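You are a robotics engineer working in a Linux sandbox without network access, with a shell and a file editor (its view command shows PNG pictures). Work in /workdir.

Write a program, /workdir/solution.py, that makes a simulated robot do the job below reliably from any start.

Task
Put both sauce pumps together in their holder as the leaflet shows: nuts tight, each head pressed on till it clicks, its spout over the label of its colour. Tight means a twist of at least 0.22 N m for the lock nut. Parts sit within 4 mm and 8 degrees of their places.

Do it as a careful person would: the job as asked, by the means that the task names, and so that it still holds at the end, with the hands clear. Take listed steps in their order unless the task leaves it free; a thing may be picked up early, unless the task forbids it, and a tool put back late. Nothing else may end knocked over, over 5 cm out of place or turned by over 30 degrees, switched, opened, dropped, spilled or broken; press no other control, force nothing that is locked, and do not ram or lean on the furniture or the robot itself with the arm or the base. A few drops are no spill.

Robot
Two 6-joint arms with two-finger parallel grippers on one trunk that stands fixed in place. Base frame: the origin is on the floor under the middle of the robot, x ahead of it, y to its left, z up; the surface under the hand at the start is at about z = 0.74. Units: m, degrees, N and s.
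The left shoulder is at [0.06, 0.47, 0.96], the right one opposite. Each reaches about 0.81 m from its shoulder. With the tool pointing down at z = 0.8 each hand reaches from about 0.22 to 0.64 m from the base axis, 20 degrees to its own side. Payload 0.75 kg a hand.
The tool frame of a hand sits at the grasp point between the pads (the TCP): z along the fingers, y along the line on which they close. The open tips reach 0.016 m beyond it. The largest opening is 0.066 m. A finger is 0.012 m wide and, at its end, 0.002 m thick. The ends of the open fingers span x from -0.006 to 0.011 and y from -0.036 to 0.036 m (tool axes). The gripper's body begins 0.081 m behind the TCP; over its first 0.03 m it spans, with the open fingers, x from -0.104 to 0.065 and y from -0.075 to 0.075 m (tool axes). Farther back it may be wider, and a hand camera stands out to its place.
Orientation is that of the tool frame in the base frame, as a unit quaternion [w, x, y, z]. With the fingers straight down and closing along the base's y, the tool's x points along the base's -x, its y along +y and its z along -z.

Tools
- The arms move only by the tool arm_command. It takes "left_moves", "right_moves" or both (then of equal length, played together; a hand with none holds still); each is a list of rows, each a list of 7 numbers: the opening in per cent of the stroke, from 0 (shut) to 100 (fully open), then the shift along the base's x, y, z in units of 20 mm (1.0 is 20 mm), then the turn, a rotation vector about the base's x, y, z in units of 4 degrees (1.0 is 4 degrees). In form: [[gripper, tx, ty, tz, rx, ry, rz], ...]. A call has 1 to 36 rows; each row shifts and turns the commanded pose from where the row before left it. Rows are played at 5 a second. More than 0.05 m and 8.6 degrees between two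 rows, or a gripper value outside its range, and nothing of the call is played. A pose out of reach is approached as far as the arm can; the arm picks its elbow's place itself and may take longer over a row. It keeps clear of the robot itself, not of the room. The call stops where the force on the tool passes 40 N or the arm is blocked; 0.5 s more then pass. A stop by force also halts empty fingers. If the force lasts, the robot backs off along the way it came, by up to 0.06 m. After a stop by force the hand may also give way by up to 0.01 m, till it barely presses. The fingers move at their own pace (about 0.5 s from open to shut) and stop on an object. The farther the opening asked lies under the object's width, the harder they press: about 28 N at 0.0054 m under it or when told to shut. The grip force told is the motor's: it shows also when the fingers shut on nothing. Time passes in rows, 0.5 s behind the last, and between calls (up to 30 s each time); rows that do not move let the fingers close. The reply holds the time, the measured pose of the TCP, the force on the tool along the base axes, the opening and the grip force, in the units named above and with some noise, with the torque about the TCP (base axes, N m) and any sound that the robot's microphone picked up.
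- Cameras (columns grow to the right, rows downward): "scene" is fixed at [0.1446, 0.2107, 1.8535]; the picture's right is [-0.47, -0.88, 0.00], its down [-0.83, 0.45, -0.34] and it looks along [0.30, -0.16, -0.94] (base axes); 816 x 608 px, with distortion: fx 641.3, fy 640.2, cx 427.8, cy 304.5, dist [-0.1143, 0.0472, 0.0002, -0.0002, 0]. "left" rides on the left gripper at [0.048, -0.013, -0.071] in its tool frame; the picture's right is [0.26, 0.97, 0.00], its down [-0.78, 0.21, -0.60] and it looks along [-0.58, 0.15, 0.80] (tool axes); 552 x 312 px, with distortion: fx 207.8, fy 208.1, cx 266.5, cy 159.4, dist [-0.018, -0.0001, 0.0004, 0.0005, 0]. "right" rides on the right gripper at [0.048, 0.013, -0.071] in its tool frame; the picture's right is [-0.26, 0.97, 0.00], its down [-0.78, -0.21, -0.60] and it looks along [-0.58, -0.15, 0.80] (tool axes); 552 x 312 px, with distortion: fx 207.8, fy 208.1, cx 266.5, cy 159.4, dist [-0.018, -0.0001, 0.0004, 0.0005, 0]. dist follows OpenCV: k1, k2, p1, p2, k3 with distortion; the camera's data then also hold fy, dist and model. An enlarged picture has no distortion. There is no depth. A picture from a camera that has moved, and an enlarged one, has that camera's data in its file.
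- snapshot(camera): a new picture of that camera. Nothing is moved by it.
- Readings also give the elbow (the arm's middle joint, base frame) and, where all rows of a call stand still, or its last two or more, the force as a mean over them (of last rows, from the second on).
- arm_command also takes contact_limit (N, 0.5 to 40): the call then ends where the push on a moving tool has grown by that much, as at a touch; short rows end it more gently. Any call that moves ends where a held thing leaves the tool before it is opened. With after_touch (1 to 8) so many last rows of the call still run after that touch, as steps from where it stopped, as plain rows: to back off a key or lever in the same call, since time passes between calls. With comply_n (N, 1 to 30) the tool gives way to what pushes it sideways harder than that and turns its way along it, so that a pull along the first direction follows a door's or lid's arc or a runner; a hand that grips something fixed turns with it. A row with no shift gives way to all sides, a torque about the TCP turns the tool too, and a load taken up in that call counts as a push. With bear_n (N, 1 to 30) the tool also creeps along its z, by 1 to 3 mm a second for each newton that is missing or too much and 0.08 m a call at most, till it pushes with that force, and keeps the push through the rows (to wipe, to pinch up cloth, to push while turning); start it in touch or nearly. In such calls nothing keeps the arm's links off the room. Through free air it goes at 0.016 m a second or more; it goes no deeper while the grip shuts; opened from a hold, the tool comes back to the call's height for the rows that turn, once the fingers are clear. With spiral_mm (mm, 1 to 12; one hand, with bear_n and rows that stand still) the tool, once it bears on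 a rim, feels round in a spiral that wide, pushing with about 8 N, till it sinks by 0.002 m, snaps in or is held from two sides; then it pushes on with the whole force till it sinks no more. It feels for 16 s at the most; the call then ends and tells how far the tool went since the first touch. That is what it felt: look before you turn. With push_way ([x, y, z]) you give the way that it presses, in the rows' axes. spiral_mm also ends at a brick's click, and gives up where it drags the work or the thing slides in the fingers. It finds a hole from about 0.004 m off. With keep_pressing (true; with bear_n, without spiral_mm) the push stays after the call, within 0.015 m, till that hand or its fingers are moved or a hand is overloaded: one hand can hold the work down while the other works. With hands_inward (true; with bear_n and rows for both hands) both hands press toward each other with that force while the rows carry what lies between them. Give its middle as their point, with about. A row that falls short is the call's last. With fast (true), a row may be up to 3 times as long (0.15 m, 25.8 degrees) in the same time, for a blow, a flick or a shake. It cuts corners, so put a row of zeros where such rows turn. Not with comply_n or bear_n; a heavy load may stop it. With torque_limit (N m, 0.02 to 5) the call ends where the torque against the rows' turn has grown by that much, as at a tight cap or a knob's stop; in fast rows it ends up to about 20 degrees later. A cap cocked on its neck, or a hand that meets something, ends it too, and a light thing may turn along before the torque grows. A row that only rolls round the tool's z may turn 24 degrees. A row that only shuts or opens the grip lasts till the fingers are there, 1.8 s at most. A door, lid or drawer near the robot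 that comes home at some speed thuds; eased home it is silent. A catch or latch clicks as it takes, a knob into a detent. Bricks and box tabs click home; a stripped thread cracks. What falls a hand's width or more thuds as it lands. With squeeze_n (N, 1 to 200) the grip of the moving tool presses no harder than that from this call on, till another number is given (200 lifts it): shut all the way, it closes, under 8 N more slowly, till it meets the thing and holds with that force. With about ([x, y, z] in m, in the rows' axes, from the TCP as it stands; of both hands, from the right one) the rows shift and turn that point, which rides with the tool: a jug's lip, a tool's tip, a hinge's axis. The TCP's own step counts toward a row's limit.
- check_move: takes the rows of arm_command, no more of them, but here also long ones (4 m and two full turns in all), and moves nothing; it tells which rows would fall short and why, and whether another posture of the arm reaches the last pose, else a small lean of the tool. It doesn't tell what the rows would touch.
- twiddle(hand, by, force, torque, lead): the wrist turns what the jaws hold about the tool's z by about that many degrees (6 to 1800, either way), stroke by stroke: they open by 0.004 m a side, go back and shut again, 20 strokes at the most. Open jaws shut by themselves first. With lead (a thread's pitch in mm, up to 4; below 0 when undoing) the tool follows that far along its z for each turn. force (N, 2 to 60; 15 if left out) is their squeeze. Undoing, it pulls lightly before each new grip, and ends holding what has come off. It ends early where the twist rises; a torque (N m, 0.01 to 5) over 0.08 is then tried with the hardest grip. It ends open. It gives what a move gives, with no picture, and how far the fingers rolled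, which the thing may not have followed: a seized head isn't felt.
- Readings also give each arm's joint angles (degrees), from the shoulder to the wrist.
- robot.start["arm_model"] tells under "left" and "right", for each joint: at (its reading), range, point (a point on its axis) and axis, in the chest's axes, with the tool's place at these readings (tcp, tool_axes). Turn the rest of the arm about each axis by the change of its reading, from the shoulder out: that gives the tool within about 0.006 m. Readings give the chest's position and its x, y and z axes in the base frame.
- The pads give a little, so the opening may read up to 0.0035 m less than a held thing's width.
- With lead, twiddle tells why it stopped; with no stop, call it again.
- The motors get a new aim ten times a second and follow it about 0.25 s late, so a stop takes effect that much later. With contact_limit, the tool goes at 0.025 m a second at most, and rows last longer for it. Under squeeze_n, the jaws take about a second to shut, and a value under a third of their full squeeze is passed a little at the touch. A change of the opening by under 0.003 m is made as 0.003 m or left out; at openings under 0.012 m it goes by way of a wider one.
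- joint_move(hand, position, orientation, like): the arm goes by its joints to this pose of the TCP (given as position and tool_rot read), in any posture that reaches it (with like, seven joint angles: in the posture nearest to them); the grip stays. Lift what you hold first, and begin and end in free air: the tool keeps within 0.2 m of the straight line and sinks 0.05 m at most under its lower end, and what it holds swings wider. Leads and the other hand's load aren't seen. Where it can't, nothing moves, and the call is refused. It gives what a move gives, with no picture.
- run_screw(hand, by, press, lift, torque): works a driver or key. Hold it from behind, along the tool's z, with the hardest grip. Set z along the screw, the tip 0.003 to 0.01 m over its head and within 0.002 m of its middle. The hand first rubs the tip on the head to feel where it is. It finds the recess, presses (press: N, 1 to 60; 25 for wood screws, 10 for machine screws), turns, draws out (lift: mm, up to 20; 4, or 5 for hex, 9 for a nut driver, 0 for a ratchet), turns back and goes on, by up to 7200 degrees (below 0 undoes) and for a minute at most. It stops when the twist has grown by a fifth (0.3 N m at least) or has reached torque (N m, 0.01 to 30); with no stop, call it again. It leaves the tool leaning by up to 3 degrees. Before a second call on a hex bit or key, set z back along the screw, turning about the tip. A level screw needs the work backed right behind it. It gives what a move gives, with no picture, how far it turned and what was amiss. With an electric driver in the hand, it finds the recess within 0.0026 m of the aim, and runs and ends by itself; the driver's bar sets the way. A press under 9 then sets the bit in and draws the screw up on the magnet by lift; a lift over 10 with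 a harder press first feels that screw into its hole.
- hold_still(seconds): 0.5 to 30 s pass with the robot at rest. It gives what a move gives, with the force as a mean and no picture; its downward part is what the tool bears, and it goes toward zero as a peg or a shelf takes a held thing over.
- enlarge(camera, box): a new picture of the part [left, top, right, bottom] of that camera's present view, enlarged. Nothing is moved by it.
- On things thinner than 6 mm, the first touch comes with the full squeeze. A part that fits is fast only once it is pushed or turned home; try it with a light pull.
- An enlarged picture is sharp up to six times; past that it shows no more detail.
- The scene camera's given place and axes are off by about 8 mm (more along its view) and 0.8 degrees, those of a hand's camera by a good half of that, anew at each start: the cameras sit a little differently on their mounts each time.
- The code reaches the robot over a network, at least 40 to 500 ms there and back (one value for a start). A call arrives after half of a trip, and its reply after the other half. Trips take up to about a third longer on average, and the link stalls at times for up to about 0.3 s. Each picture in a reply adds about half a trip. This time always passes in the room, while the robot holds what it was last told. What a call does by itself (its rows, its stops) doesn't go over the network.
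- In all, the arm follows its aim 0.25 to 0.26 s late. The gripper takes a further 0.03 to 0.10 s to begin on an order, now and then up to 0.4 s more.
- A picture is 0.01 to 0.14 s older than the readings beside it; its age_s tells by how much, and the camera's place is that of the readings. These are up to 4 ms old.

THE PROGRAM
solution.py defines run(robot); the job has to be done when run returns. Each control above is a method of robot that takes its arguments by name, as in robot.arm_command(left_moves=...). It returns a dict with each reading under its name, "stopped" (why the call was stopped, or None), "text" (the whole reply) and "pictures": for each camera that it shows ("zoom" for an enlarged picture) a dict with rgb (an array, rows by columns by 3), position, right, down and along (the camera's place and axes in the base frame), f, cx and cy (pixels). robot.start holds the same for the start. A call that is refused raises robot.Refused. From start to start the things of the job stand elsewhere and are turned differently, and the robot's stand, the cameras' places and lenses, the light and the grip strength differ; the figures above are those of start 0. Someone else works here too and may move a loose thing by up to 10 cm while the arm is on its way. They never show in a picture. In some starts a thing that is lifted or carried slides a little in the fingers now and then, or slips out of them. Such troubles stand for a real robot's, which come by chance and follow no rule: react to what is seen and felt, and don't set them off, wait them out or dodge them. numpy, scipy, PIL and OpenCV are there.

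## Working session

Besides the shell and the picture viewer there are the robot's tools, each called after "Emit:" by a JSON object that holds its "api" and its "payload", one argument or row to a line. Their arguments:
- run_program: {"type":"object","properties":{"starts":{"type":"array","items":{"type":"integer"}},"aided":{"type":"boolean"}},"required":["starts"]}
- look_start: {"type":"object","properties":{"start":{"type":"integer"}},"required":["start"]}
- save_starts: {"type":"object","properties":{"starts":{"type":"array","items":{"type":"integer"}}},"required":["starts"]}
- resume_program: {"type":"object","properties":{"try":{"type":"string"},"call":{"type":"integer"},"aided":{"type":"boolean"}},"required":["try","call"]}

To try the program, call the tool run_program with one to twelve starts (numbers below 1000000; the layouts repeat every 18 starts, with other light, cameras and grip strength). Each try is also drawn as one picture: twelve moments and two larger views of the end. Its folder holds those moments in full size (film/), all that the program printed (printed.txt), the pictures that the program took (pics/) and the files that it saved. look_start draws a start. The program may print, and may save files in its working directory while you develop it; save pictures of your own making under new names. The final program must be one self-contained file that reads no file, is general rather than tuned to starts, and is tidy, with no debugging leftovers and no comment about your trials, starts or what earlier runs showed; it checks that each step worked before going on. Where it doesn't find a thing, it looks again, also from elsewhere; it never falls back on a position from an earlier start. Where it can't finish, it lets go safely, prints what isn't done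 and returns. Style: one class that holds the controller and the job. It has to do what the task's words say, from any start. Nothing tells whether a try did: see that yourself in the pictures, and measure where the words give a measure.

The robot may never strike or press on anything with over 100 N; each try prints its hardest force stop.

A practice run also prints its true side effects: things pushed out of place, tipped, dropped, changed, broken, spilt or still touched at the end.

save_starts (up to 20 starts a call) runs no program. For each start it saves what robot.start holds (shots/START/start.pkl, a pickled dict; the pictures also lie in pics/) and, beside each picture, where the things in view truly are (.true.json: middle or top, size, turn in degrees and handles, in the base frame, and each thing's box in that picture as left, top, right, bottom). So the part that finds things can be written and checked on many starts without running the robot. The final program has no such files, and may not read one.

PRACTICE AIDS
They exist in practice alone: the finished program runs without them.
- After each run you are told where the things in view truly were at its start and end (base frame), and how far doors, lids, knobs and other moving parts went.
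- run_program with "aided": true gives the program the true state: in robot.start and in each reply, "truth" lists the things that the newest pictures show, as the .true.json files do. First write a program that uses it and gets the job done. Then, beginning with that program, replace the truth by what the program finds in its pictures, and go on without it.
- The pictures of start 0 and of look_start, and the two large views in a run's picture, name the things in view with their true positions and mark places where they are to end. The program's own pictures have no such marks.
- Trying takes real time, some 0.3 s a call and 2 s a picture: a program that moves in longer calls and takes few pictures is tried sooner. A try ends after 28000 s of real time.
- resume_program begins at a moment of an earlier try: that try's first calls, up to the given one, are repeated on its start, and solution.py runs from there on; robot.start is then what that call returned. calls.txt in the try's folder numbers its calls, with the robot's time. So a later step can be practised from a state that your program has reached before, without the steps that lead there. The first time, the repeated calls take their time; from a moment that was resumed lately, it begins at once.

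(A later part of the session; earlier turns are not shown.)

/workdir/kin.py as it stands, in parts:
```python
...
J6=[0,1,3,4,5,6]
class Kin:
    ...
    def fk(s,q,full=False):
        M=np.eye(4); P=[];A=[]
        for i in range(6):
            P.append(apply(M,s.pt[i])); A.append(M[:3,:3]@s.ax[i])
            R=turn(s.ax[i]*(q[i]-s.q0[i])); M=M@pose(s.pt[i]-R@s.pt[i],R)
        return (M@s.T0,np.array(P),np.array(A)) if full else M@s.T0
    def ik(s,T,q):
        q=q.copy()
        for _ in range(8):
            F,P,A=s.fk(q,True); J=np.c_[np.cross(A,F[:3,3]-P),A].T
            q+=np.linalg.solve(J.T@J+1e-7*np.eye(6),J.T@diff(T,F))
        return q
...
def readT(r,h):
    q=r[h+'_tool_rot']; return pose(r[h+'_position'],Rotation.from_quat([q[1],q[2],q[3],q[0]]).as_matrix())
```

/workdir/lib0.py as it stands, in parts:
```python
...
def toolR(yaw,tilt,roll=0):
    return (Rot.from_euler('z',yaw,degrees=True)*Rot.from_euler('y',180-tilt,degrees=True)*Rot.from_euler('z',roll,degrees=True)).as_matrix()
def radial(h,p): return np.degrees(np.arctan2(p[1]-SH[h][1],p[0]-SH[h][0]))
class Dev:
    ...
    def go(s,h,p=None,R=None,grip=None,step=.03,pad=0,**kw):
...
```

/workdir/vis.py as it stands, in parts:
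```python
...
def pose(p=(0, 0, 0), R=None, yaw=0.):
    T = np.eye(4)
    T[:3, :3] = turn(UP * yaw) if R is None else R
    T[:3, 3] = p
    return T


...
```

```bash
cd /workdir; ls; wc -l *.py; cat lib0.py
```

```text
cal1.py
cal2.py
cal3.py
fing.py
fing2.py
fr1.py
job.py
kin.py
lib0.py
meas.py
mont.py
pics
runs
shapes.py
shots
solution.py
start0
v
vis.py
   41 cal1.py
   27 cal2.py
   24 cal3.py
   34 fing.py
   46 fing2.py
   18 fr1.py
   12 job.py
   23 kin.py
   42 lib0.py
   12 meas.py
   16 mont.py
   40 shapes.py
   54 solution.py
  250 vis.py
  639 total
import numpy as np, pickle, time, os, sys
from scipy.spatial.transform import Rotation as Rot
np.set_printoptions(precision=4,suppress=True,linewidth=200)
SH={'left':np.array([.06,.47,.96]),'right':np.array([.06,-.47,.96])}
def quatR(q): return Rot.from_quat([q[1],q[2],q[3],q[0]]).as_matrix()
def toolR(yaw,tilt,roll=0):
    return (Rot.from_euler('z',yaw,degrees=True)*Rot.from_euler('y',180-tilt,degrees=True)*Rot.from_euler('z',roll,degrees=True)).as_matrix()
def radial(h,p): return np.degrees(np.arctan2(p[1]-SH[h][1],p[0]-SH[h][0]))
class Dev:
    def __init__(s,robot):
        s.robot=robot; s.r=robot.start; s.log=open('log.txt','w'); s.data=[]
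        s.cmd={h:[np.array(s.r[h+'_position']),quatR(s.r[h+'_tool_rot'])] for h in SH}
        s.grip={h:s.r[h+'_grip_width']/.066*100 for h in SH}
        s.grip={h:min(100,v) for h,v in s.grip.items()}
    def p(s,*a): print(*a,file=s.log,flush=True)
    def go(s,h,p=None,R=None,grip=None,step=.03,pad=0,**kw):
        p0,R0=s.cmd[h]; p=p0 if p is None else np.array(p,float); R=R0 if R is None else R
        if grip is not None: s.grip[h]=grip
        w=Rot.from_matrix(R@R0.T).as_rotvec(degrees=True); d=p-p0
        n=int(max(1,np.ceil(np.linalg.norm(d)/step),np.ceil(np.linalg.norm(w)/7)))
        rows=[[float(s.grip[h]),*map(float,d/n/.02),*map(float,w/n/4)]]*n+[[float(s.grip[h]),0,0,0,0,0,0]]*pad
        while rows:
            s.r=s.robot.arm_command(**{h+'_moves':rows[:36]},**kw); rows=rows[36:]
        s.cmd[h]=[p,R]
        s.p('go',h,p,'->',s.r[h+'_position'],s.r[h+'_force'],s.r[h+'_joint angles'],s.r[h+'_grip_width'],s.r[h+'_finger_force'],s.r['stopped'])
        return s.r
    def pic(s,cam,box=None,tag=''):
        r=s.robot.enlarge(camera=cam,box=[int(b) for b in box]) if box is not None else s.robot.snapshot(camera=cam)
        p=list(r['pictures'].values())[0]
        s.data.append(dict(cam=cam,pic=p,r={k:v for k,v in s.r.items() if k not in('pictures','text')},cmd={h:[c[0].copy(),c[1].copy()] for h,c in s.cmd.items()},tag=tag,truth=r.get('truth')))
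        return p
    def save(s): pickle.dump(s.data,open('data.pkl','wb'))
    def zoomat(s,cam,P,z=3,tag='',ref=None):
        c=ref or s.robot.start['pictures'][cam]
        if cam!='scene':
            R0=quatR(s.robot.start[cam+'_tool_rot']); p0=np.array(s.robot.start[cam+'_position'])
            R=quatR(s.r[cam+'_tool_rot']); p=np.array(s.r[cam+'_position'])
            P=R0@R.T@(np.array(P)-p)+p0
        d=np.array(P)-c['position']; H,W=c['rgb'].shape[:2]
        u=c['cx']+c['f']*d@c['right']/(d@c['along']); v=c['cy']+c['f']*d@c['down']/(d@c['along'])
        w,h=W/z/2,H/z/2; u=np.clip(u,w,W-w); v=np.clip(v,h,H-h)
        return s.pic(cam,[u-w,v-h,u+w,v+h],tag)
```

```bash
cd /workdir; cat vis.py; cat shapes.py; cat kin.py
```

```text
import numpy as np, cv2
from scipy.spatial.transform import Rotation

UP = np.array([0., 0., 1.])


def turn(vector):
    return Rotation.from_rotvec(vector).as_matrix()


def pose(p=(0, 0, 0), R=None, yaw=0.):
    T = np.eye(4)
    T[:3, :3] = turn(UP * yaw) if R is None else R
    T[:3, 3] = p
    return T


def inv(T):
    return pose(-T[:3, :3].T @ T[:3, 3], T[:3, :3].T)


def apply(T, P):
    return np.asarray(P, float) @ T[:3, :3].T + T[:3, 3]


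def unit(v):
    return v / np.maximum(np.linalg.norm(v, axis=-1, keepdims=True), 1e-12)


def nudged(T, step, pivot):
    """T turned by step[3:] about pivot and shifted by step[:3]."""
    R = turn(step[3:])
    return pose(pivot + step[:3] - R @ pivot, R) @ T


class Shape:
    """Edges and opaque convex solids of a thing, in its own frame."""

    def __init__(self):
        self.points, self.tangents, self.names = [], [], []
        self.sides, self.balls, self.solids = [], [], []

    def line(self, a, b, gap=.006, name=''):
        a, b = np.array(a, float), np.array(b, float)
        n = max(2, int(np.linalg.norm(b - a) / gap))
        for s in (np.arange(n) + .5) / n:
            self.points.append(a + s * (b - a))
            self.tangents.append(unit(b - a))
            self.names.append(name)
        return self

    def rect(self, x0, x1, y0, y1, z, gap=.006, name=''):
        c = [(x0, y0, z), (x1, y0, z), (x1, y1, z), (x0, y1, z)]
        for i in range(4):
            self.line(c[i - 1], c[i], gap, name + 'WSEN'[i])
        return self

    def ring(self, r, z, n=36, name=''):
        for a in np.arange(n) * 2 * np.pi / n:
            self.points.append(np.array([r * np.cos(a), r * np.sin(a), z]))
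            self.tangents.append(np.array([-np.sin(a), np.cos(a), 0]))
            self.names.append(name)
        return self

    def block(self, x0, x1, y0, y1, z0, z1):
        self.solids.append((np.r_[np.eye(3), -np.eye(3)], np.array([x1, y1, z1, -x0, -y0, -z0])))
        return self

    def rod(self, r, z0, z1, n=10, name=''):
        a = np.arange(20) * np.pi / 10
        normals = np.r_[np.c_[np.cos(a), np.sin(a), 0 * a], [UP, -UP]]
        self.solids.append((normals, np.r_[np.full(20, r * .985), z1, -z0]))
        if n:
            self.sides.append((r, z0 + (z1 - z0) * (np.arange(n) + .5) / n, name))
        return self

    def edges(self, eye):
        P, D, N = list(self.points), list(self.tangents), list(self.names)
        bearing, far = np.arctan2(eye[1], eye[0]), np.hypot(eye[0], eye[1])
        for r, heights, name in self.sides:
            if far > 1.1 * r:
                for a in bearing + np.array([1, -1]) * np.arccos(r / far):
                    for z in heights:
                        P.append(np.array([r * np.cos(a), r * np.sin(a), z]))
                        D.append(UP * np.sign(a - bearing))
                        N.append(name)
        for r, z in self.balls:
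            w = eye - UP * z
            k = r / np.linalg.norm(w)
            w = unit(w)
            u = unit(np.cross(w, [.3, .5, .1]))
            v = np.cross(w, u)
            for a in np.arange(36) * np.pi / 18:
                P.append(UP * z + r * k * w + r * np.sqrt(1 - k * k) * (u * np.cos(a) + v * np.sin(a)))
                D.append(v * np.cos(a) - u * np.sin(a))
                N.append('ball')
        return np.array(P), np.array(D), np.array(N)

    def hides(self, P, eye, margin=-.0004):
        hidden = np.zeros(len(P), bool)
        for normals, offsets in self.solids:
            a, b = P @ normals.T - offsets - margin, normals @ eye - offsets - margin
            with np.errstate(divide='ignore', invalid='ignore'):
                s = a / (a - b)
            enter = np.where((a > 0) & (b <= 0), s, 0).max(1)
            leave = np.where((a <= 0) & (b > 0), s, 1).min(1)
            hidden |= (enter < leave) & ~((a > 0) & (b > 0)).any(1)
        return hidden


class View:
    """An undistorted picture and the pose T of its camera."""

    def __init__(self, picture, T=None):
        self.rgb = picture['rgb']
        self.f, self.centre = picture['f'], np.array([picture['cx'], picture['cy']]) - .5
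        axes = np.array([picture[k] for k in ('right', 'down', 'along')]).T
        self.T = pose(picture['position'], Rotation.from_matrix(axes).as_matrix()) if T is None else T
        self.image = self.rgb.astype(np.float32)
        self.size = np.array(self.rgb.shape[1::-1])
        self.blind = np.zeros(self.rgb.shape[:2], np.uint8)
        self.maps = {}

    @property
    def eye(self):
        return self.T[:3, 3]

    def project(self, P):
        c = (P - self.eye) @ self.T[:3, :3]
        return self.centre + self.f * c[..., :2] / np.maximum(c[..., 2:], 1e-4)

    def ray(self, uv):
        d = (np.asarray(uv, float) - self.centre) / self.f
        return np.concatenate([d, np.ones_like(d[..., :1])], -1) @ self.T[:3, :3].T

    def ground(self, uv, z):
        d = self.ray(uv)
        return self.eye + d * ((z - self.eye[2]) / d[..., 2:])

    def sees(self, uv, border=3):
        inside = ((uv >= border) & (uv < self.size - 1 - border)).all(-1)
        i = np.clip(np.round(uv), 0, self.size - 1).astype(int)
        return inside & (self.blind[i[..., 1], i[..., 0]] == 0)

    def normals(self, P, D):
        d = unit(self.project(P + 1e-4 * D) - self.project(P))
        return np.stack([d[..., 1], -d[..., 0]], -1)

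    def visible(self, things, others=()):
        """Points and tangents of the things' edges that nothing hides."""
        P, D, N = [], [], []
        for shape, T in things:
            p, d, n = shape.edges(apply(inv(T), self.eye))
            P.append(apply(T, p))
            D.append(d @ T[:3, :3].T)
            N.append(n)
        P, D, N = np.concatenate(P), np.concatenate(D), np.concatenate(N)
        keep = np.ones(len(P), bool)
        for shape, T in list(things) + list(others):
            back = inv(T)
            keep[keep] = ~shape.hides(apply(back, P[keep]), apply(back, self.eye))
        return P[keep], D[keep], N[keep]

    def edge_maps(self, blur):
        """For each of 12 directions, how near each pixel is to an edge across that direction."""
        if blur not in self.maps:
            smooth = cv2.GaussianBlur(self.image, (0, 0), 1.)
            gx, gy = cv2.Sobel(smooth, -1, 1, 0) / 8, cv2.Sobel(smooth, -1, 0, 1) / 8
            xx, xy, yy = (gx * gx).sum(2), (gx * gy).sum(2), (gy * gy).sum(2)
            angle, size = .5 * np.arctan2(2 * xy, xx - yy), np.sqrt(xx + yy)
            x, y = np.meshgrid(*[np.arange(n, dtype=np.float32) for n in self.size])
            c, s = np.cos(angle), np.sin(angle)
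            crest = (size >= cv2.remap(size, x + c, y + s, 1)) & (size >= cv2.remap(size, x - c, y - s, 1))
            crest &= self.blind == 0
            floor = 2.5 * np.percentile(size, 35) + .5
            maps = []
            for a in np.arange(12) * np.pi / 12:
                along = crest & (np.abs(np.cos(angle - a)) > .965)
                layer = 0
                for level in (1, 2.5):
                    far = cv2.distanceTransform((~(along & (size > level * floor))).astype(np.uint8), cv2.DIST_L2, 3)
                    layer = layer + .5 * np.exp(-.5 * np.minimum(far / blur, 9) ** 2)
                maps.append(layer)
            self.maps[blur] = np.array(maps, np.float32)
        return self.maps[blur]

    def agreement(self, P, D, blur, unseen=.25):
        """Mean edge support of each of many placings of the same points (last but one axis)."""
        uv, n = self.project(P), self.normals(P, D)
        k = np.round(np.arctan2(n[..., 1], n[..., 0]) * 12 / np.pi).astype(int) % 12
        i = np.clip(np.round(uv), 0, self.size - 1).astype(int)
        return np.where(self.sees(uv), self.edge_maps(blur)[k, i[..., 1], i[..., 0]], unseen).mean(-1)

    def crossings(self, uv, n, reach):
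        """Offsets and weights of the edges met along the normals n through the pixels uv."""
        s = np.arange(-reach - 3, reach + 3.1, .5)
        t = np.stack([-n[:, 1], n[:, 0]], 1)
        profile = 0
        for side in (-1.5, -.5, .5, 1.5):
            at = ((uv + side * t)[:, None] + s[:, None] * n[:, None]).astype(np.float32)
            profile = profile + cv2.remap(self.image, at, None, cv2.INTER_LINEAR, borderMode=cv2.BORDER_REPLICATE) / 4
        x = np.arange(-5, 6)
        kernel = x * np.exp(-.5 * (x / 1.6) ** 2)
        slope = np.linalg.norm(cv2.filter2D(profile, -1, (2 * kernel / (kernel @ x))[None]), axis=2)
        a, b, c = slope[:, 4:-6], slope[:, 5:-5], slope[:, 6:-4]
        offset = s[5:-5] + .25 * np.clip((a - c) / np.minimum(a - 2 * b + c, -1e-6), -1, 1)
        floor = 2.5 * np.percentile(slope, 30) + .5
        weight = np.where((b >= a) & (b > c) & (b > floor), np.sqrt(b / (b + 8 * floor)), 0)
        return offset, weight * self.sees(uv[:, None] + s[5:-5, None] * n[:, None], 1)


def fit(views, things, spread, pivot, others=(), widths=(6, 3, 1.5, 1., .7), report=None):
    """Move the things together, as one rigid body, onto the edges in the views.

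    spread is the prior covariance of shift and turn about pivot. Gives the motion, the share of
    the visible edge points that have an edge under them, their number and the covariance left."""
    step, prior = np.zeros(6), np.linalg.inv(spread if np.ndim(spread) == 2 else np.diag(np.square(spread)))
    for width in widths:
        M = nudged(np.eye(4), step, pivot)
        rows, offsets, weights, names = [], [], [], []
        for view in views:
            P, D, N = view.visible([(s, M @ T) for s, T in things], others)
            keep = view.sees(view.project(P))
            P, D, N = P[keep], D[keep], N[keep]
            if len(P):
                uv, n = view.project(P), view.normals(P, D)
                c = (P - view.eye) @ view.T[:3, :3]
                g = np.c_[n, -(n * c[:, :2]).sum(1) / c[:, 2]] * view.f / c[:, 2:] @ view.T[:3, :3].T
                offset, weight = view.crossings(uv, n, np.ceil(2.5 * width + 1))
                rows.append(np.c_[g, np.cross(P - pivot - step[:3], g)])
                offsets.append(offset), weights.append(weight), names.append(N)
        if not rows:
            return np.eye(4), 0., 0, np.linalg.inv(prior)
        J, offset, weight = np.concatenate(rows), np.concatenate(offsets), np.concatenate(weights)
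        change = np.zeros(6)
        for _ in range(6):
            miss = offset - (J @ change)[:, None]
            w = weight * np.exp(-.5 * (miss / width) ** 2)
            w /= w.sum(1, keepdims=True) + .12
            trust = min(1., 40 / len(J)) / width ** 2
            H = trust * J.T * w.sum(1) @ J + prior
            change = change + np.linalg.solve(H, trust * J.T @ (w * miss).sum(1) - prior @ (step + change))
        step = step + change
    near = (weight > 0) & (np.abs(offset - (J @ change)[:, None]) < 1.5 * width)
    if report is not None:
        miss = offset - (J @ change)[:, None]
        w = weight * np.exp(-.5 * (miss / 2.5) ** 2)
        k = w.argmax(1)
        report.append((np.concatenate(names), miss[np.arange(len(k)), k] / np.linalg.norm(J[:, :3], axis=1), w.max(1)))
    return nudged(np.eye(4), step, pivot), near.any(1).mean(), len(J), np.linalg.inv(H)
from vis import *
def make_shapes():
    holder = Shape().rect(-.122, .122, -.0615, .0615, .095, name='htop').block(-.122, .122, -.0615, .0615, 0, .095)
    holder.rect(-.122, .122, -.1155, -.0615, .012, name='hdrip').block(-.122, .122, -.1155, -.0615, 0, .012)
    holder.rect(-.122, .122, -.1155, .0615, 0, .012, name='hfoot')
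    for x in (-.06, .06):
        holder.rect(x - .047, x + .047, -.047, .047, .095, name='hpock%d' % (x > 0))
    for x in (-.122, .122):
        for y in (-.0615, .0615):
            holder.line((x, y, .012), (x, y, .095), .008, 'hvert')
    jar = Shape().rect(-.0453, .0453, -.0453, .0453, .11, name='jtop').block(-.045, .045, -.045, .045, 0, .11)
    jar.rect(-.045, .045, -.045, .045, 0, name='jfoot')
    for x in (-.0445, .0445):
        for y in (-.0445, .0445):
            jar.line((x, y, 0), (x, y, .11), .01, 'jvert')
    cover = Shape().rect(-.0485, .0485, -.0485, .0485, .012, name='cplate').block(-.0485, .0485, -.0485, .0485, .01, .012)
    cover.ring(.021, .031, name='cneck').ring(.0168, .031, name='chole').rod(.021, .012, .031, 3, 'cside')
    barrel = Shape().ring(.0205, .126, name='bflange').ring(.0145, .126, name='bmouth').rod(.016, .012, .12, 16, 'bside').rod(.0205, .12, .126, 0)
    nut = Shape().ring(.026, .025, name='ntop').ring(.026, 0, name='nfoot').ring(.007, .025, 16, name='nhole').rod(.026, 0, .025, 3, 'nside')
    collar = Shape().ring(.011, .014, 24, name='ktop').ring(.011, 0, 24, name='kfoot').ring(.0055, .013, 12, name='khole').rod(.011, 0, .014, 2, 'kside')
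    plunger = Shape().ring(.0125, .018, 24, name='ptop').ring(.005, .1, 12, name='ptip').rod(.0125, 0, .018, 0).rod(.005, .018, .1, 14, 'pstem')
    ball = Shape(); ball.balls.append((.008, .008))
    return dict(holder=holder, jar=jar, cover=cover, barrel=barrel, nut=nut, collar=collar, plunger=plunger, ball=ball)
SHAPES = make_shapes()
NAMES = {'sauce pump holder':'holder','square sauce jar':'jar','jar cover':'cover','pump barrel':'barrel','lock nut':'nut','portion collar':'collar','pump plunger':'plunger','valve ball':'ball','return spring':'spring'}
def truth_things(truth):
    out=[]
    for t in truth:
        n=NAMES.get(t['name'])
        if n in SHAPES:
            T=pose([*t['centre'][:2],t['foot_top_z'][0]],yaw=np.radians(t['yaw']))
            if n=='holder': T=T@pose([0,.027,0])
            out.append((n,T))
    return out
def draw(view,things,others=(),scale=1):
    im=cv2.resize(view.rgb,None,fx=scale,fy=scale,interpolation=cv2.INTER_CUBIC).copy()
    P,D,N=view.visible(things,others); uv=view.project(P); k=view.sees(uv)
    for (u,v),ok in zip(uv,k):
        if abs(u)<5000 and abs(v)<5000: cv2.circle(im,(int(((u+.5)*scale-.5)*16),int(((v+.5)*scale-.5)*16)),16,(255,0,0) if ok else (0,0,255),-1,cv2.LINE_AA,4)
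    return im
from vis import *
from scipy.optimize import least_squares
J6=[0,1,3,4,5,6]
class Kin:
    def __init__(s,st,h):
        m=st['arm_model'][h]; c=np.array(st['chest position'])
        s.q0=np.radians(np.array(m['at'])[J6]); s.pt=np.array(m['point'])[J6]+c; s.ax=unit(np.array(m['axis'])[J6])
        s.T0=pose(np.array(m['tcp'])+c,Rotation.from_matrix(np.array(m['tool_axes']).T).as_matrix())
    def fk(s,q,full=False):
        M=np.eye(4); P=[];A=[]
        for i in range(6):
            P.append(apply(M,s.pt[i])); A.append(M[:3,:3]@s.ax[i])
            R=turn(s.ax[i]*(q[i]-s.q0[i])); M=M@pose(s.pt[i]-R@s.pt[i],R)
        return (M@s.T0,np.array(P),np.array(A)) if full else M@s.T0
    def ik(s,T,q):
        q=q.copy()
        for _ in range(8):
            F,P,A=s.fk(q,True); J=np.c_[np.cross(A,F[:3,3]-P),A].T
            q+=np.linalg.solve(J.T@J+1e-7*np.eye(6),J.T@diff(T,F))
        return q
def diff(T,F): return np.r_[T[:3,3]-F[:3,3],Rotation.from_matrix(T[:3,:3]@F[:3,:3].T).as_rotvec()]
def readT(r,h):
    q=r[h+'_tool_rot']; return pose(r[h+'_position'],Rotation.from_quat([q[1],q[2],q[3],q[0]]).as_matrix())
```

View /workdir/start0/pics/000_scene.png

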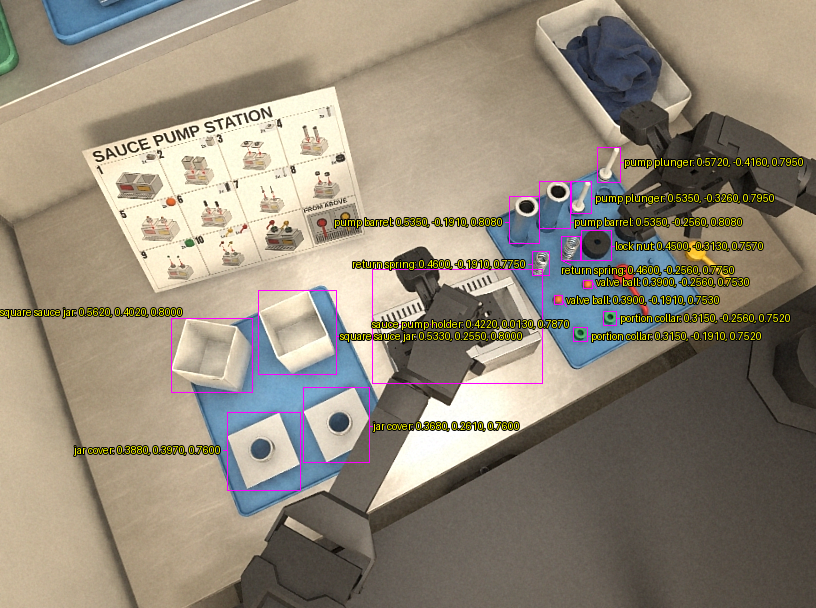

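```bash
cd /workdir
cat > job.py <<'EOF'
def run(robot):
    d=Dev(robot); rng=np.random.default_rng(1); out=[]
    def rec(h,tag):
        out.append(dict(h=h,tag=tag,cmd=[d.cmd[h][0].copy(),d.cmd[h][1].copy()],r={k:v for k,v in d.r.items() if k not in('pictures',)}))
    for h,ps in (('right',[((.42,-.30,.95),15),((.50,-.10,1.0),35),((.36,-.45,.88),0)]),('left',[((.45,.35,.98),15)])):
        d.go(h,pad=3); rec(h,'first')
        if h=='left': pass
        for p,tilt in ps:
            p=np.array(p); R=toolR(radial(h,p),tilt)
            if h=='right' and p[1]>-.2: d.go('left',(.36,.3,1.05),toolR(-20,0))
            d.go(h,p,R,pad=4); rec(h,'arrive')
            for i in range(22):
                s=rng.choice([.3,1,1.5])
                d.go(h,p+rng.normal(0,.008*s,3),Rot.from_rotvec(rng.normal(0,1.5*s,3),degrees=True).as_matrix()@R,pad=4); rec(h,'step')
    d.r=robot.hold_still(seconds=10); rec('left','still')
    pickle.dump((out,{k:v for k,v in robot.start.items() if k!='pictures'}),open('fr.pkl','wb'))
    print(d.r['text'])
EOF
cat lib0.py job.py > solution.py
```

```text
(no output)
```

Emit:
{"api": "run_program", "payload": {
  "starts": [0]
}}

```text
start 0: the program ran to its end; ended at 193 s after 96 calls; force stops 0; side effects: none; picture: runs/010_start0/film.png
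truly, at the start (base frame, m): sauce pump holder middle [0.422, 0.013, 0.787], turned 85.0 degrees; square sauce jar middle [0.562, 0.402, 0.8], turned 143.0 degrees; jar cover middle [0.388, 0.397, 0.76], turned -92.0 degrees; pump barrel middle [0.535, -0.191, 0.808], turned -90.0 degrees; pump plunger middle [0.535, -0.326, 0.795], turned -90.0 degrees; return spring middle [0.46, -0.191, 0.775], turned -90.0 degrees; valve ball middle [0.39, -0.191, 0.753], turned -90.0 degrees; portion collar middle [0.315, -0.191, 0.752], turned -90.0 degrees; square sauce jar middle [0.533, 0.255, 0.8], turned -92.0 degrees; jar cover middle [0.368, 0.261, 0.76], turned 179.0 degrees; pump barrel middle [0.535, -0.256, 0.808], turned -90.0 degrees; pump plunger middle [0.572, -0.416, 0.795], turned -75.0 degrees; return spring middle [0.46, -0.256, 0.775], turned -90.0 degrees; valve ball middle [0.39, -0.256, 0.753], turned -90.0 degrees; portion collar middle [0.315, -0.256, 0.752], turned -90.0 degrees; lock nut middle [0.45, -0.313, 0.757], turned -90.0 degrees
truly, at the end (base frame, m): sauce pump holder middle [0.422, 0.013, 0.787], turned 85.0 degrees; square sauce jar middle [0.562, 0.402, 0.8], turned 143.0 degrees; jar cover middle [0.388, 0.397, 0.76], turned -92.0 degrees; pump barrel middle [0.535, -0.191, 0.808], turned -90.0 degrees; pump plunger middle [0.535, -0.326, 0.795], turned -90.0 degrees; return spring middle [0.46, -0.191, 0.775], turned -90.0 degrees; valve ball middle [0.39, -0.191, 0.753], turned -90.0 degrees; portion collar middle [0.315, -0.191, 0.752], turned -90.0 degrees; square sauce jar middle [0.533, 0.255, 0.8], turned -92.0 degrees; jar cover middle [0.368, 0.261, 0.76], turned 179.0 degrees; pump barrel middle [0.535, -0.256,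 0.808], turned -90.0 degrees; pump plunger middle [0.572, -0.416, 0.795], turned -75.0 degrees; return spring middle [0.46, -0.256, 0.775], turned -90.0 degrees; valve ball middle [0.39, -0.256, 0.753], turned -90.0 degrees; portion collar middle [0.315, -0.256, 0.752], turned -90.0 degrees; lock nut middle [0.45, -0.313, 0.757], turned -90.0 degrees
t: 193.2
left_position: [0.4472, 0.3649, 0.9857]
left_tool_rot: [0.127, 0.121, 0.983, -0.05]
left_force: [-1.6, 1.1, 0.4]
left_mean force: [-0.95, 0.28, 0.31]
left_wrist_torque: [-0.02, -0.02, 0.03]
left_grip_width: 0.066
left_finger_force: 0.0
left_joint angles: [13.2, 0.1, 0.0, 105.7, 4.8, 59.1, -2.8]
left_elbow: [0.1189, 0.4561, 1.26]
right_position: [0.3629, -0.4479, 0.8809]
right_tool_rot: [0.008, -0.036, 0.999, 0.018]
right_force: [-1.0, 1.3, -0.1]
right_mean force: [-0.37, -0.03, 0.14]
right_wrist_torque: [0.01, -0.01, -0.02]
right_grip_width: 0.066
right_finger_force: 0.1
right_joint angles: [2.8, 0.1, 0.0, 126.6, 2.6, 52.4, -2.9]
right_elbow: [0.12, -0.4671, 1.2599]
chest position: [0.0001, 0.0001, 0.9598]
chest axes: [[1.0, 0.0, 0.0], [0.0, 1.0, 0.0], [0.0, 0.0, 1.0]]
```

```bash
cd /workdir; cat > fr2.py <<'EOF'
from kin import *
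import pickle, matplotlib
np.set_printoptions(precision=3,suppress=True,linewidth=200)
out,st=pickle.load(open('runs/010_start0/fr.pkl','rb'))
K={h:Kin(st,h) for h in('left','right')}
rows=[]
for o in out:
    h=o['h']; r=o['r']; k=K[h]
    q=np.radians(np.array(r[h+'_joint angles'])[J6]); T=readT(r,h)
    qr=k.ik(T,q); qc=k.ik(pose(*o['cmd']),qr)
    F,P,A=k.fk(qr,True); J=np.c_[np.cross(A,F[:3,3]-P),A].T
    w=np.r_[r.get(h+'_mean force',r[h+'_force']),r[h+'_wrist_torque']]
    tau=J.T@w
    rows.append((h,o['tag'],np.degrees(qc-qr),tau,np.degrees(qr-q),w,np.degrees(qr)))
for x in rows[:26]: print(x[0][0],x[1],x[2],x[3],x[5][:3])
print(np.array([x[4] for x in rows]).std(0))
for sl in (slice(1,24),slice(24,47),slice(47,70),slice(71,94)):
    E=np.array([x[2] for x in rows[sl]]); Tq=np.array([x[3] for x in rows[sl]])
    print('post',rows[sl][0][6])
    for i in range(6):
        a=np.polyfit(E[:,i],Tq[:,i],1); print(i,'slope Nm/deg %.3f e0 %.2f res(deg) %.2f'%(a[0],-a[1]/a[0],np.std(Tq[:,i]-np.polyval(a,E[:,i]))/abs(a[0])),'e range %.2f %.2f'%(E[:,i].min(),E[:,i].max()))
EOF
python3 fr2.py 2>&1 | tail -70
```

```text
Traceback (most recent call last):
  File "/workdir/fr2.py", line 2, in <module>
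    import pickle, matplotlib
ModuleNotFoundError: No module named 'matplotlib'
```

```bash
cd /workdir; sed -i 's/, matplotlib//' fr2.py; python3 fr2.py 2>&1 | tail -70
```

```text
r first [ 0. -0. -0.  0.  0.  0.] [ 0.016 -0.066 -0.151  0.062 -0.039 -0.001] [0.26 0.27 0.42]
r arrive [ 0.275  0.8   -0.4   -0.941 -0.059  0.764] [ 0.031 -0.416 -0.498  0.051 -0.058  0.004] [0.49 0.29 1.35]
r step [ 0.175  0.788 -0.689 -0.714 -0.424  0.837] [-0.066 -0.133  0.4   -0.061  0.336 -0.022] [-1.42 -0.91  0.51]
r step [ 0.567 -0.05  -0.811 -0.98  -0.145  0.993] [-0.075  0.62   0.837 -0.003  0.223  0.008] [-0.98 -0.67 -1.73]
r step [ 0.52  -0.353 -0.064 -1.167 -0.27   1.407] [-0.066  0.029 -1.125  0.028 -0.632  0.038] [3.54 1.63 0.12]
r step [-0.002 -0.47  -0.006 -0.931 -0.285  0.757] [-0.02   0.04  -1.077  0.065 -0.605  0.056] [3.35 1.63 0.18]
r step [ 0.137  0.832 -1.094 -0.87   0.231  0.526] [ 0.076  0.221  1.048 -0.042  0.516 -0.041] [-2.67 -1.15 -0.7 ]
r step [ 0.65   0.611 -0.937 -1.234  0.092  1.192] [-0.076  0.362  1.224  0.003  0.596  0.008] [-2.79 -1.49 -1.  ]
r step [ 0.601 -0.462  0.192 -0.934 -0.4    1.311] [ 0.063  0.054 -1.089 -0.023 -0.777 -0.048] [ 3.36  1.6  -0.46]
r step [ 0.395  0.461 -0.723 -0.798 -0.153  1.131] [0.059 0.46  1.03  0.034 0.442 0.022] [-2.05 -0.72 -1.24]
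r step [ 0.523  0.759 -0.16  -0.871 -0.426  0.926] [-0.059 -0.45  -0.586  0.016 -0.124  0.011] [0.74 0.2  1.35]
r step [ 0.555 -0.339 -0.49  -0.995 -0.163  0.918] [-0.04   0.409 -0.211  0.039 -0.369  0.028] [ 1.65  0.7  -1.34]
r step [ 0.401  0.773 -0.88  -0.851 -0.32   0.812] [ 0.011  0.39   1.226 -0.029  0.564 -0.014] [-2.79 -1.35 -1.02]
r step [ 0.572 -0.48   0.105 -1.168 -0.466  1.161] [-0.093  0.002 -1.167  0.02  -0.738  0.043] [ 3.58  1.56 -0.09]
r step [ 0.505 -0.431 -0.059 -1.222 -0.375  1.19 ] [-0.102  0.042 -0.906 -0.022 -0.555  0.001] [ 2.97  1.15 -0.07]
r step [ 0.31   0.629 -0.852 -0.754  0.079  0.32 ] [ 0.137  0.321  1.195 -0.024  0.572 -0.016] [-3.03 -0.96 -0.95]
r step [ 0.475 -0.291 -0.96  -1.214  0.257  1.324] [ 0.008  0.736  0.495  0.013 -0.101 -0.019] [ 0.28  0.07 -2.25]
r step [ 0.207 -0.55   0.293 -0.547 -0.626  0.351] [ 0.091  0.246 -0.936 -0.012 -0.596 -0.037] [ 3.38  1.85 -0.5 ]
r step [ 0.351  0.948 -1.119 -1.108  0.04   1.123] [-0.037  0.184  1.059 -0.015  0.511 -0.013] [-2.72 -1.43 -0.66]
r step [ 0.643  0.43  -1.058 -0.976 -0.007  1.126] [-0.1    0.53   0.913 -0.088  0.285 -0.027] [-1.35 -0.96 -1.6 ]
r step [ 0.535 -0.241 -0.032 -1.368 -0.469  1.321] [ 0.034 -0.077 -1.175 -0.027 -0.658 -0.028] [3.33 1.67 0.4 ]
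r step [ 0.344  0.914 -1.13  -1.166 -0.113  1.111] [ 0.033  0.151  1.012 -0.036  0.664 -0.015] [-2.69 -1.09  0.04]
r step [ 0.344 -0.204 -0.48  -0.759  0.121  0.748] [-0.088  0.149 -0.983  0.028 -0.749  0.043] [ 3.38  1.36 -0.69]
r step [ 0.367  0.955 -0.378 -0.627  0.267  0.769] [ 0.1   -0.305 -0.401  0.017 -0.163 -0.021] [0.34 0.39 0.66]
r arrive [ 0.382  0.124 -0.832 -1.134 -0.118  0.784] [0.025 0.298 1.279 0.024 0.866 0.016] [-3.23 -2.65 -0.59]
r step [ 0.49   0.04  -0.499 -1.131 -0.31   1.057] [0.016 0.215 1.236 0.05  0.863 0.031] [-3.32 -2.66 -0.43]
[0.044 0.049 0.051 0.076 0.076 0.079]
post [ 24.995   1.028 111.053   0.943  52.621  -0.815]
0 slope Nm/deg -0.173 e0 0.37 res(deg) 0.38 e range -0.00 0.65
1 slope Nm/deg -0.107 e0 1.67 res(deg) 2.77 e range -0.55 0.95
2 slope Nm/deg -1.919 e0 -0.50 res(deg) 0.19 e range -1.13 0.29
3 slope Nm/deg 0.001 e0 3.26 res(deg) 51.88 e range -1.37 -0.55
4 slope Nm/deg 0.914 e0 -0.09 res(deg) 0.50 e range -0.63 0.27
5 slope Nm/deg 0.013 e0 1.10 res(deg) 2.26 e range 0.32 1.41
post [39.676 21.297 79.704  1.132 44.867 -0.829]
0 slope Nm/deg -0.117 e0 0.42 res(deg) 0.90 e range 0.03 0.65
1 slope Nm/deg 0.004 e0 -50.68 res(deg) 71.63 e range -1.60 0.43
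2 slope Nm/deg -1.938 e0 -0.50 res(deg) 0.29 e range -1.58 0.41
3 slope Nm/deg -0.022 e0 -0.93 res(deg) 1.71 e range -1.72 -0.74
4 slope Nm/deg 0.646 e0 0.16 res(deg) 1.09 e range -0.39 0.92
5 slope Nm/deg 0.034 e0 1.06 res(deg) 0.84 e range 0.78 1.76
post [  3.323   0.452 126.227   1.004  53.576  -1.102]
0 slope Nm/deg -0.154 e0 0.45 res(deg) 0.36 e range 0.19 0.76
1 slope Nm/deg 0.054 e0 -2.24 res(deg) 4.23 e range -0.34 1.15
2 slope Nm/deg -1.995 e0 -0.09 res(deg) 0.15 e range -0.63 0.52
3 slope Nm/deg -0.101 e0 -0.89 res(deg) 0.43 e range -1.23 -0.32
4 slope Nm/deg -0.174 e0 -0.97 res(deg) 2.88 e range -1.05 -0.17
5 slope Nm/deg 0.018 e0 0.94 res(deg) 1.58 e range 0.29 1.68
post [ 16.524   1.121 104.445   1.494  59.568  -1.392]
0 slope Nm/deg -0.233 e0 0.57 res(deg) 0.37 e range 0.13 0.94
1 slope Nm/deg -0.168 e0 0.26 res(deg) 1.30 e range -1.05 0.99
2 slope Nm/deg -1.693 e0 0.16 res(deg) 0.27 e range -0.48 1.08
3 slope Nm/deg 0.015 e0 -1.38 res(deg) 2.49 e range -1.74 -0.87
4 slope Nm/deg 0.469 e0 -0.81 res(deg) 1.06 e range -1.44 -0.12
5 slope Nm/deg 0.006 e0 1.86 res(deg) 3.83 e range 0.45 1.70
```

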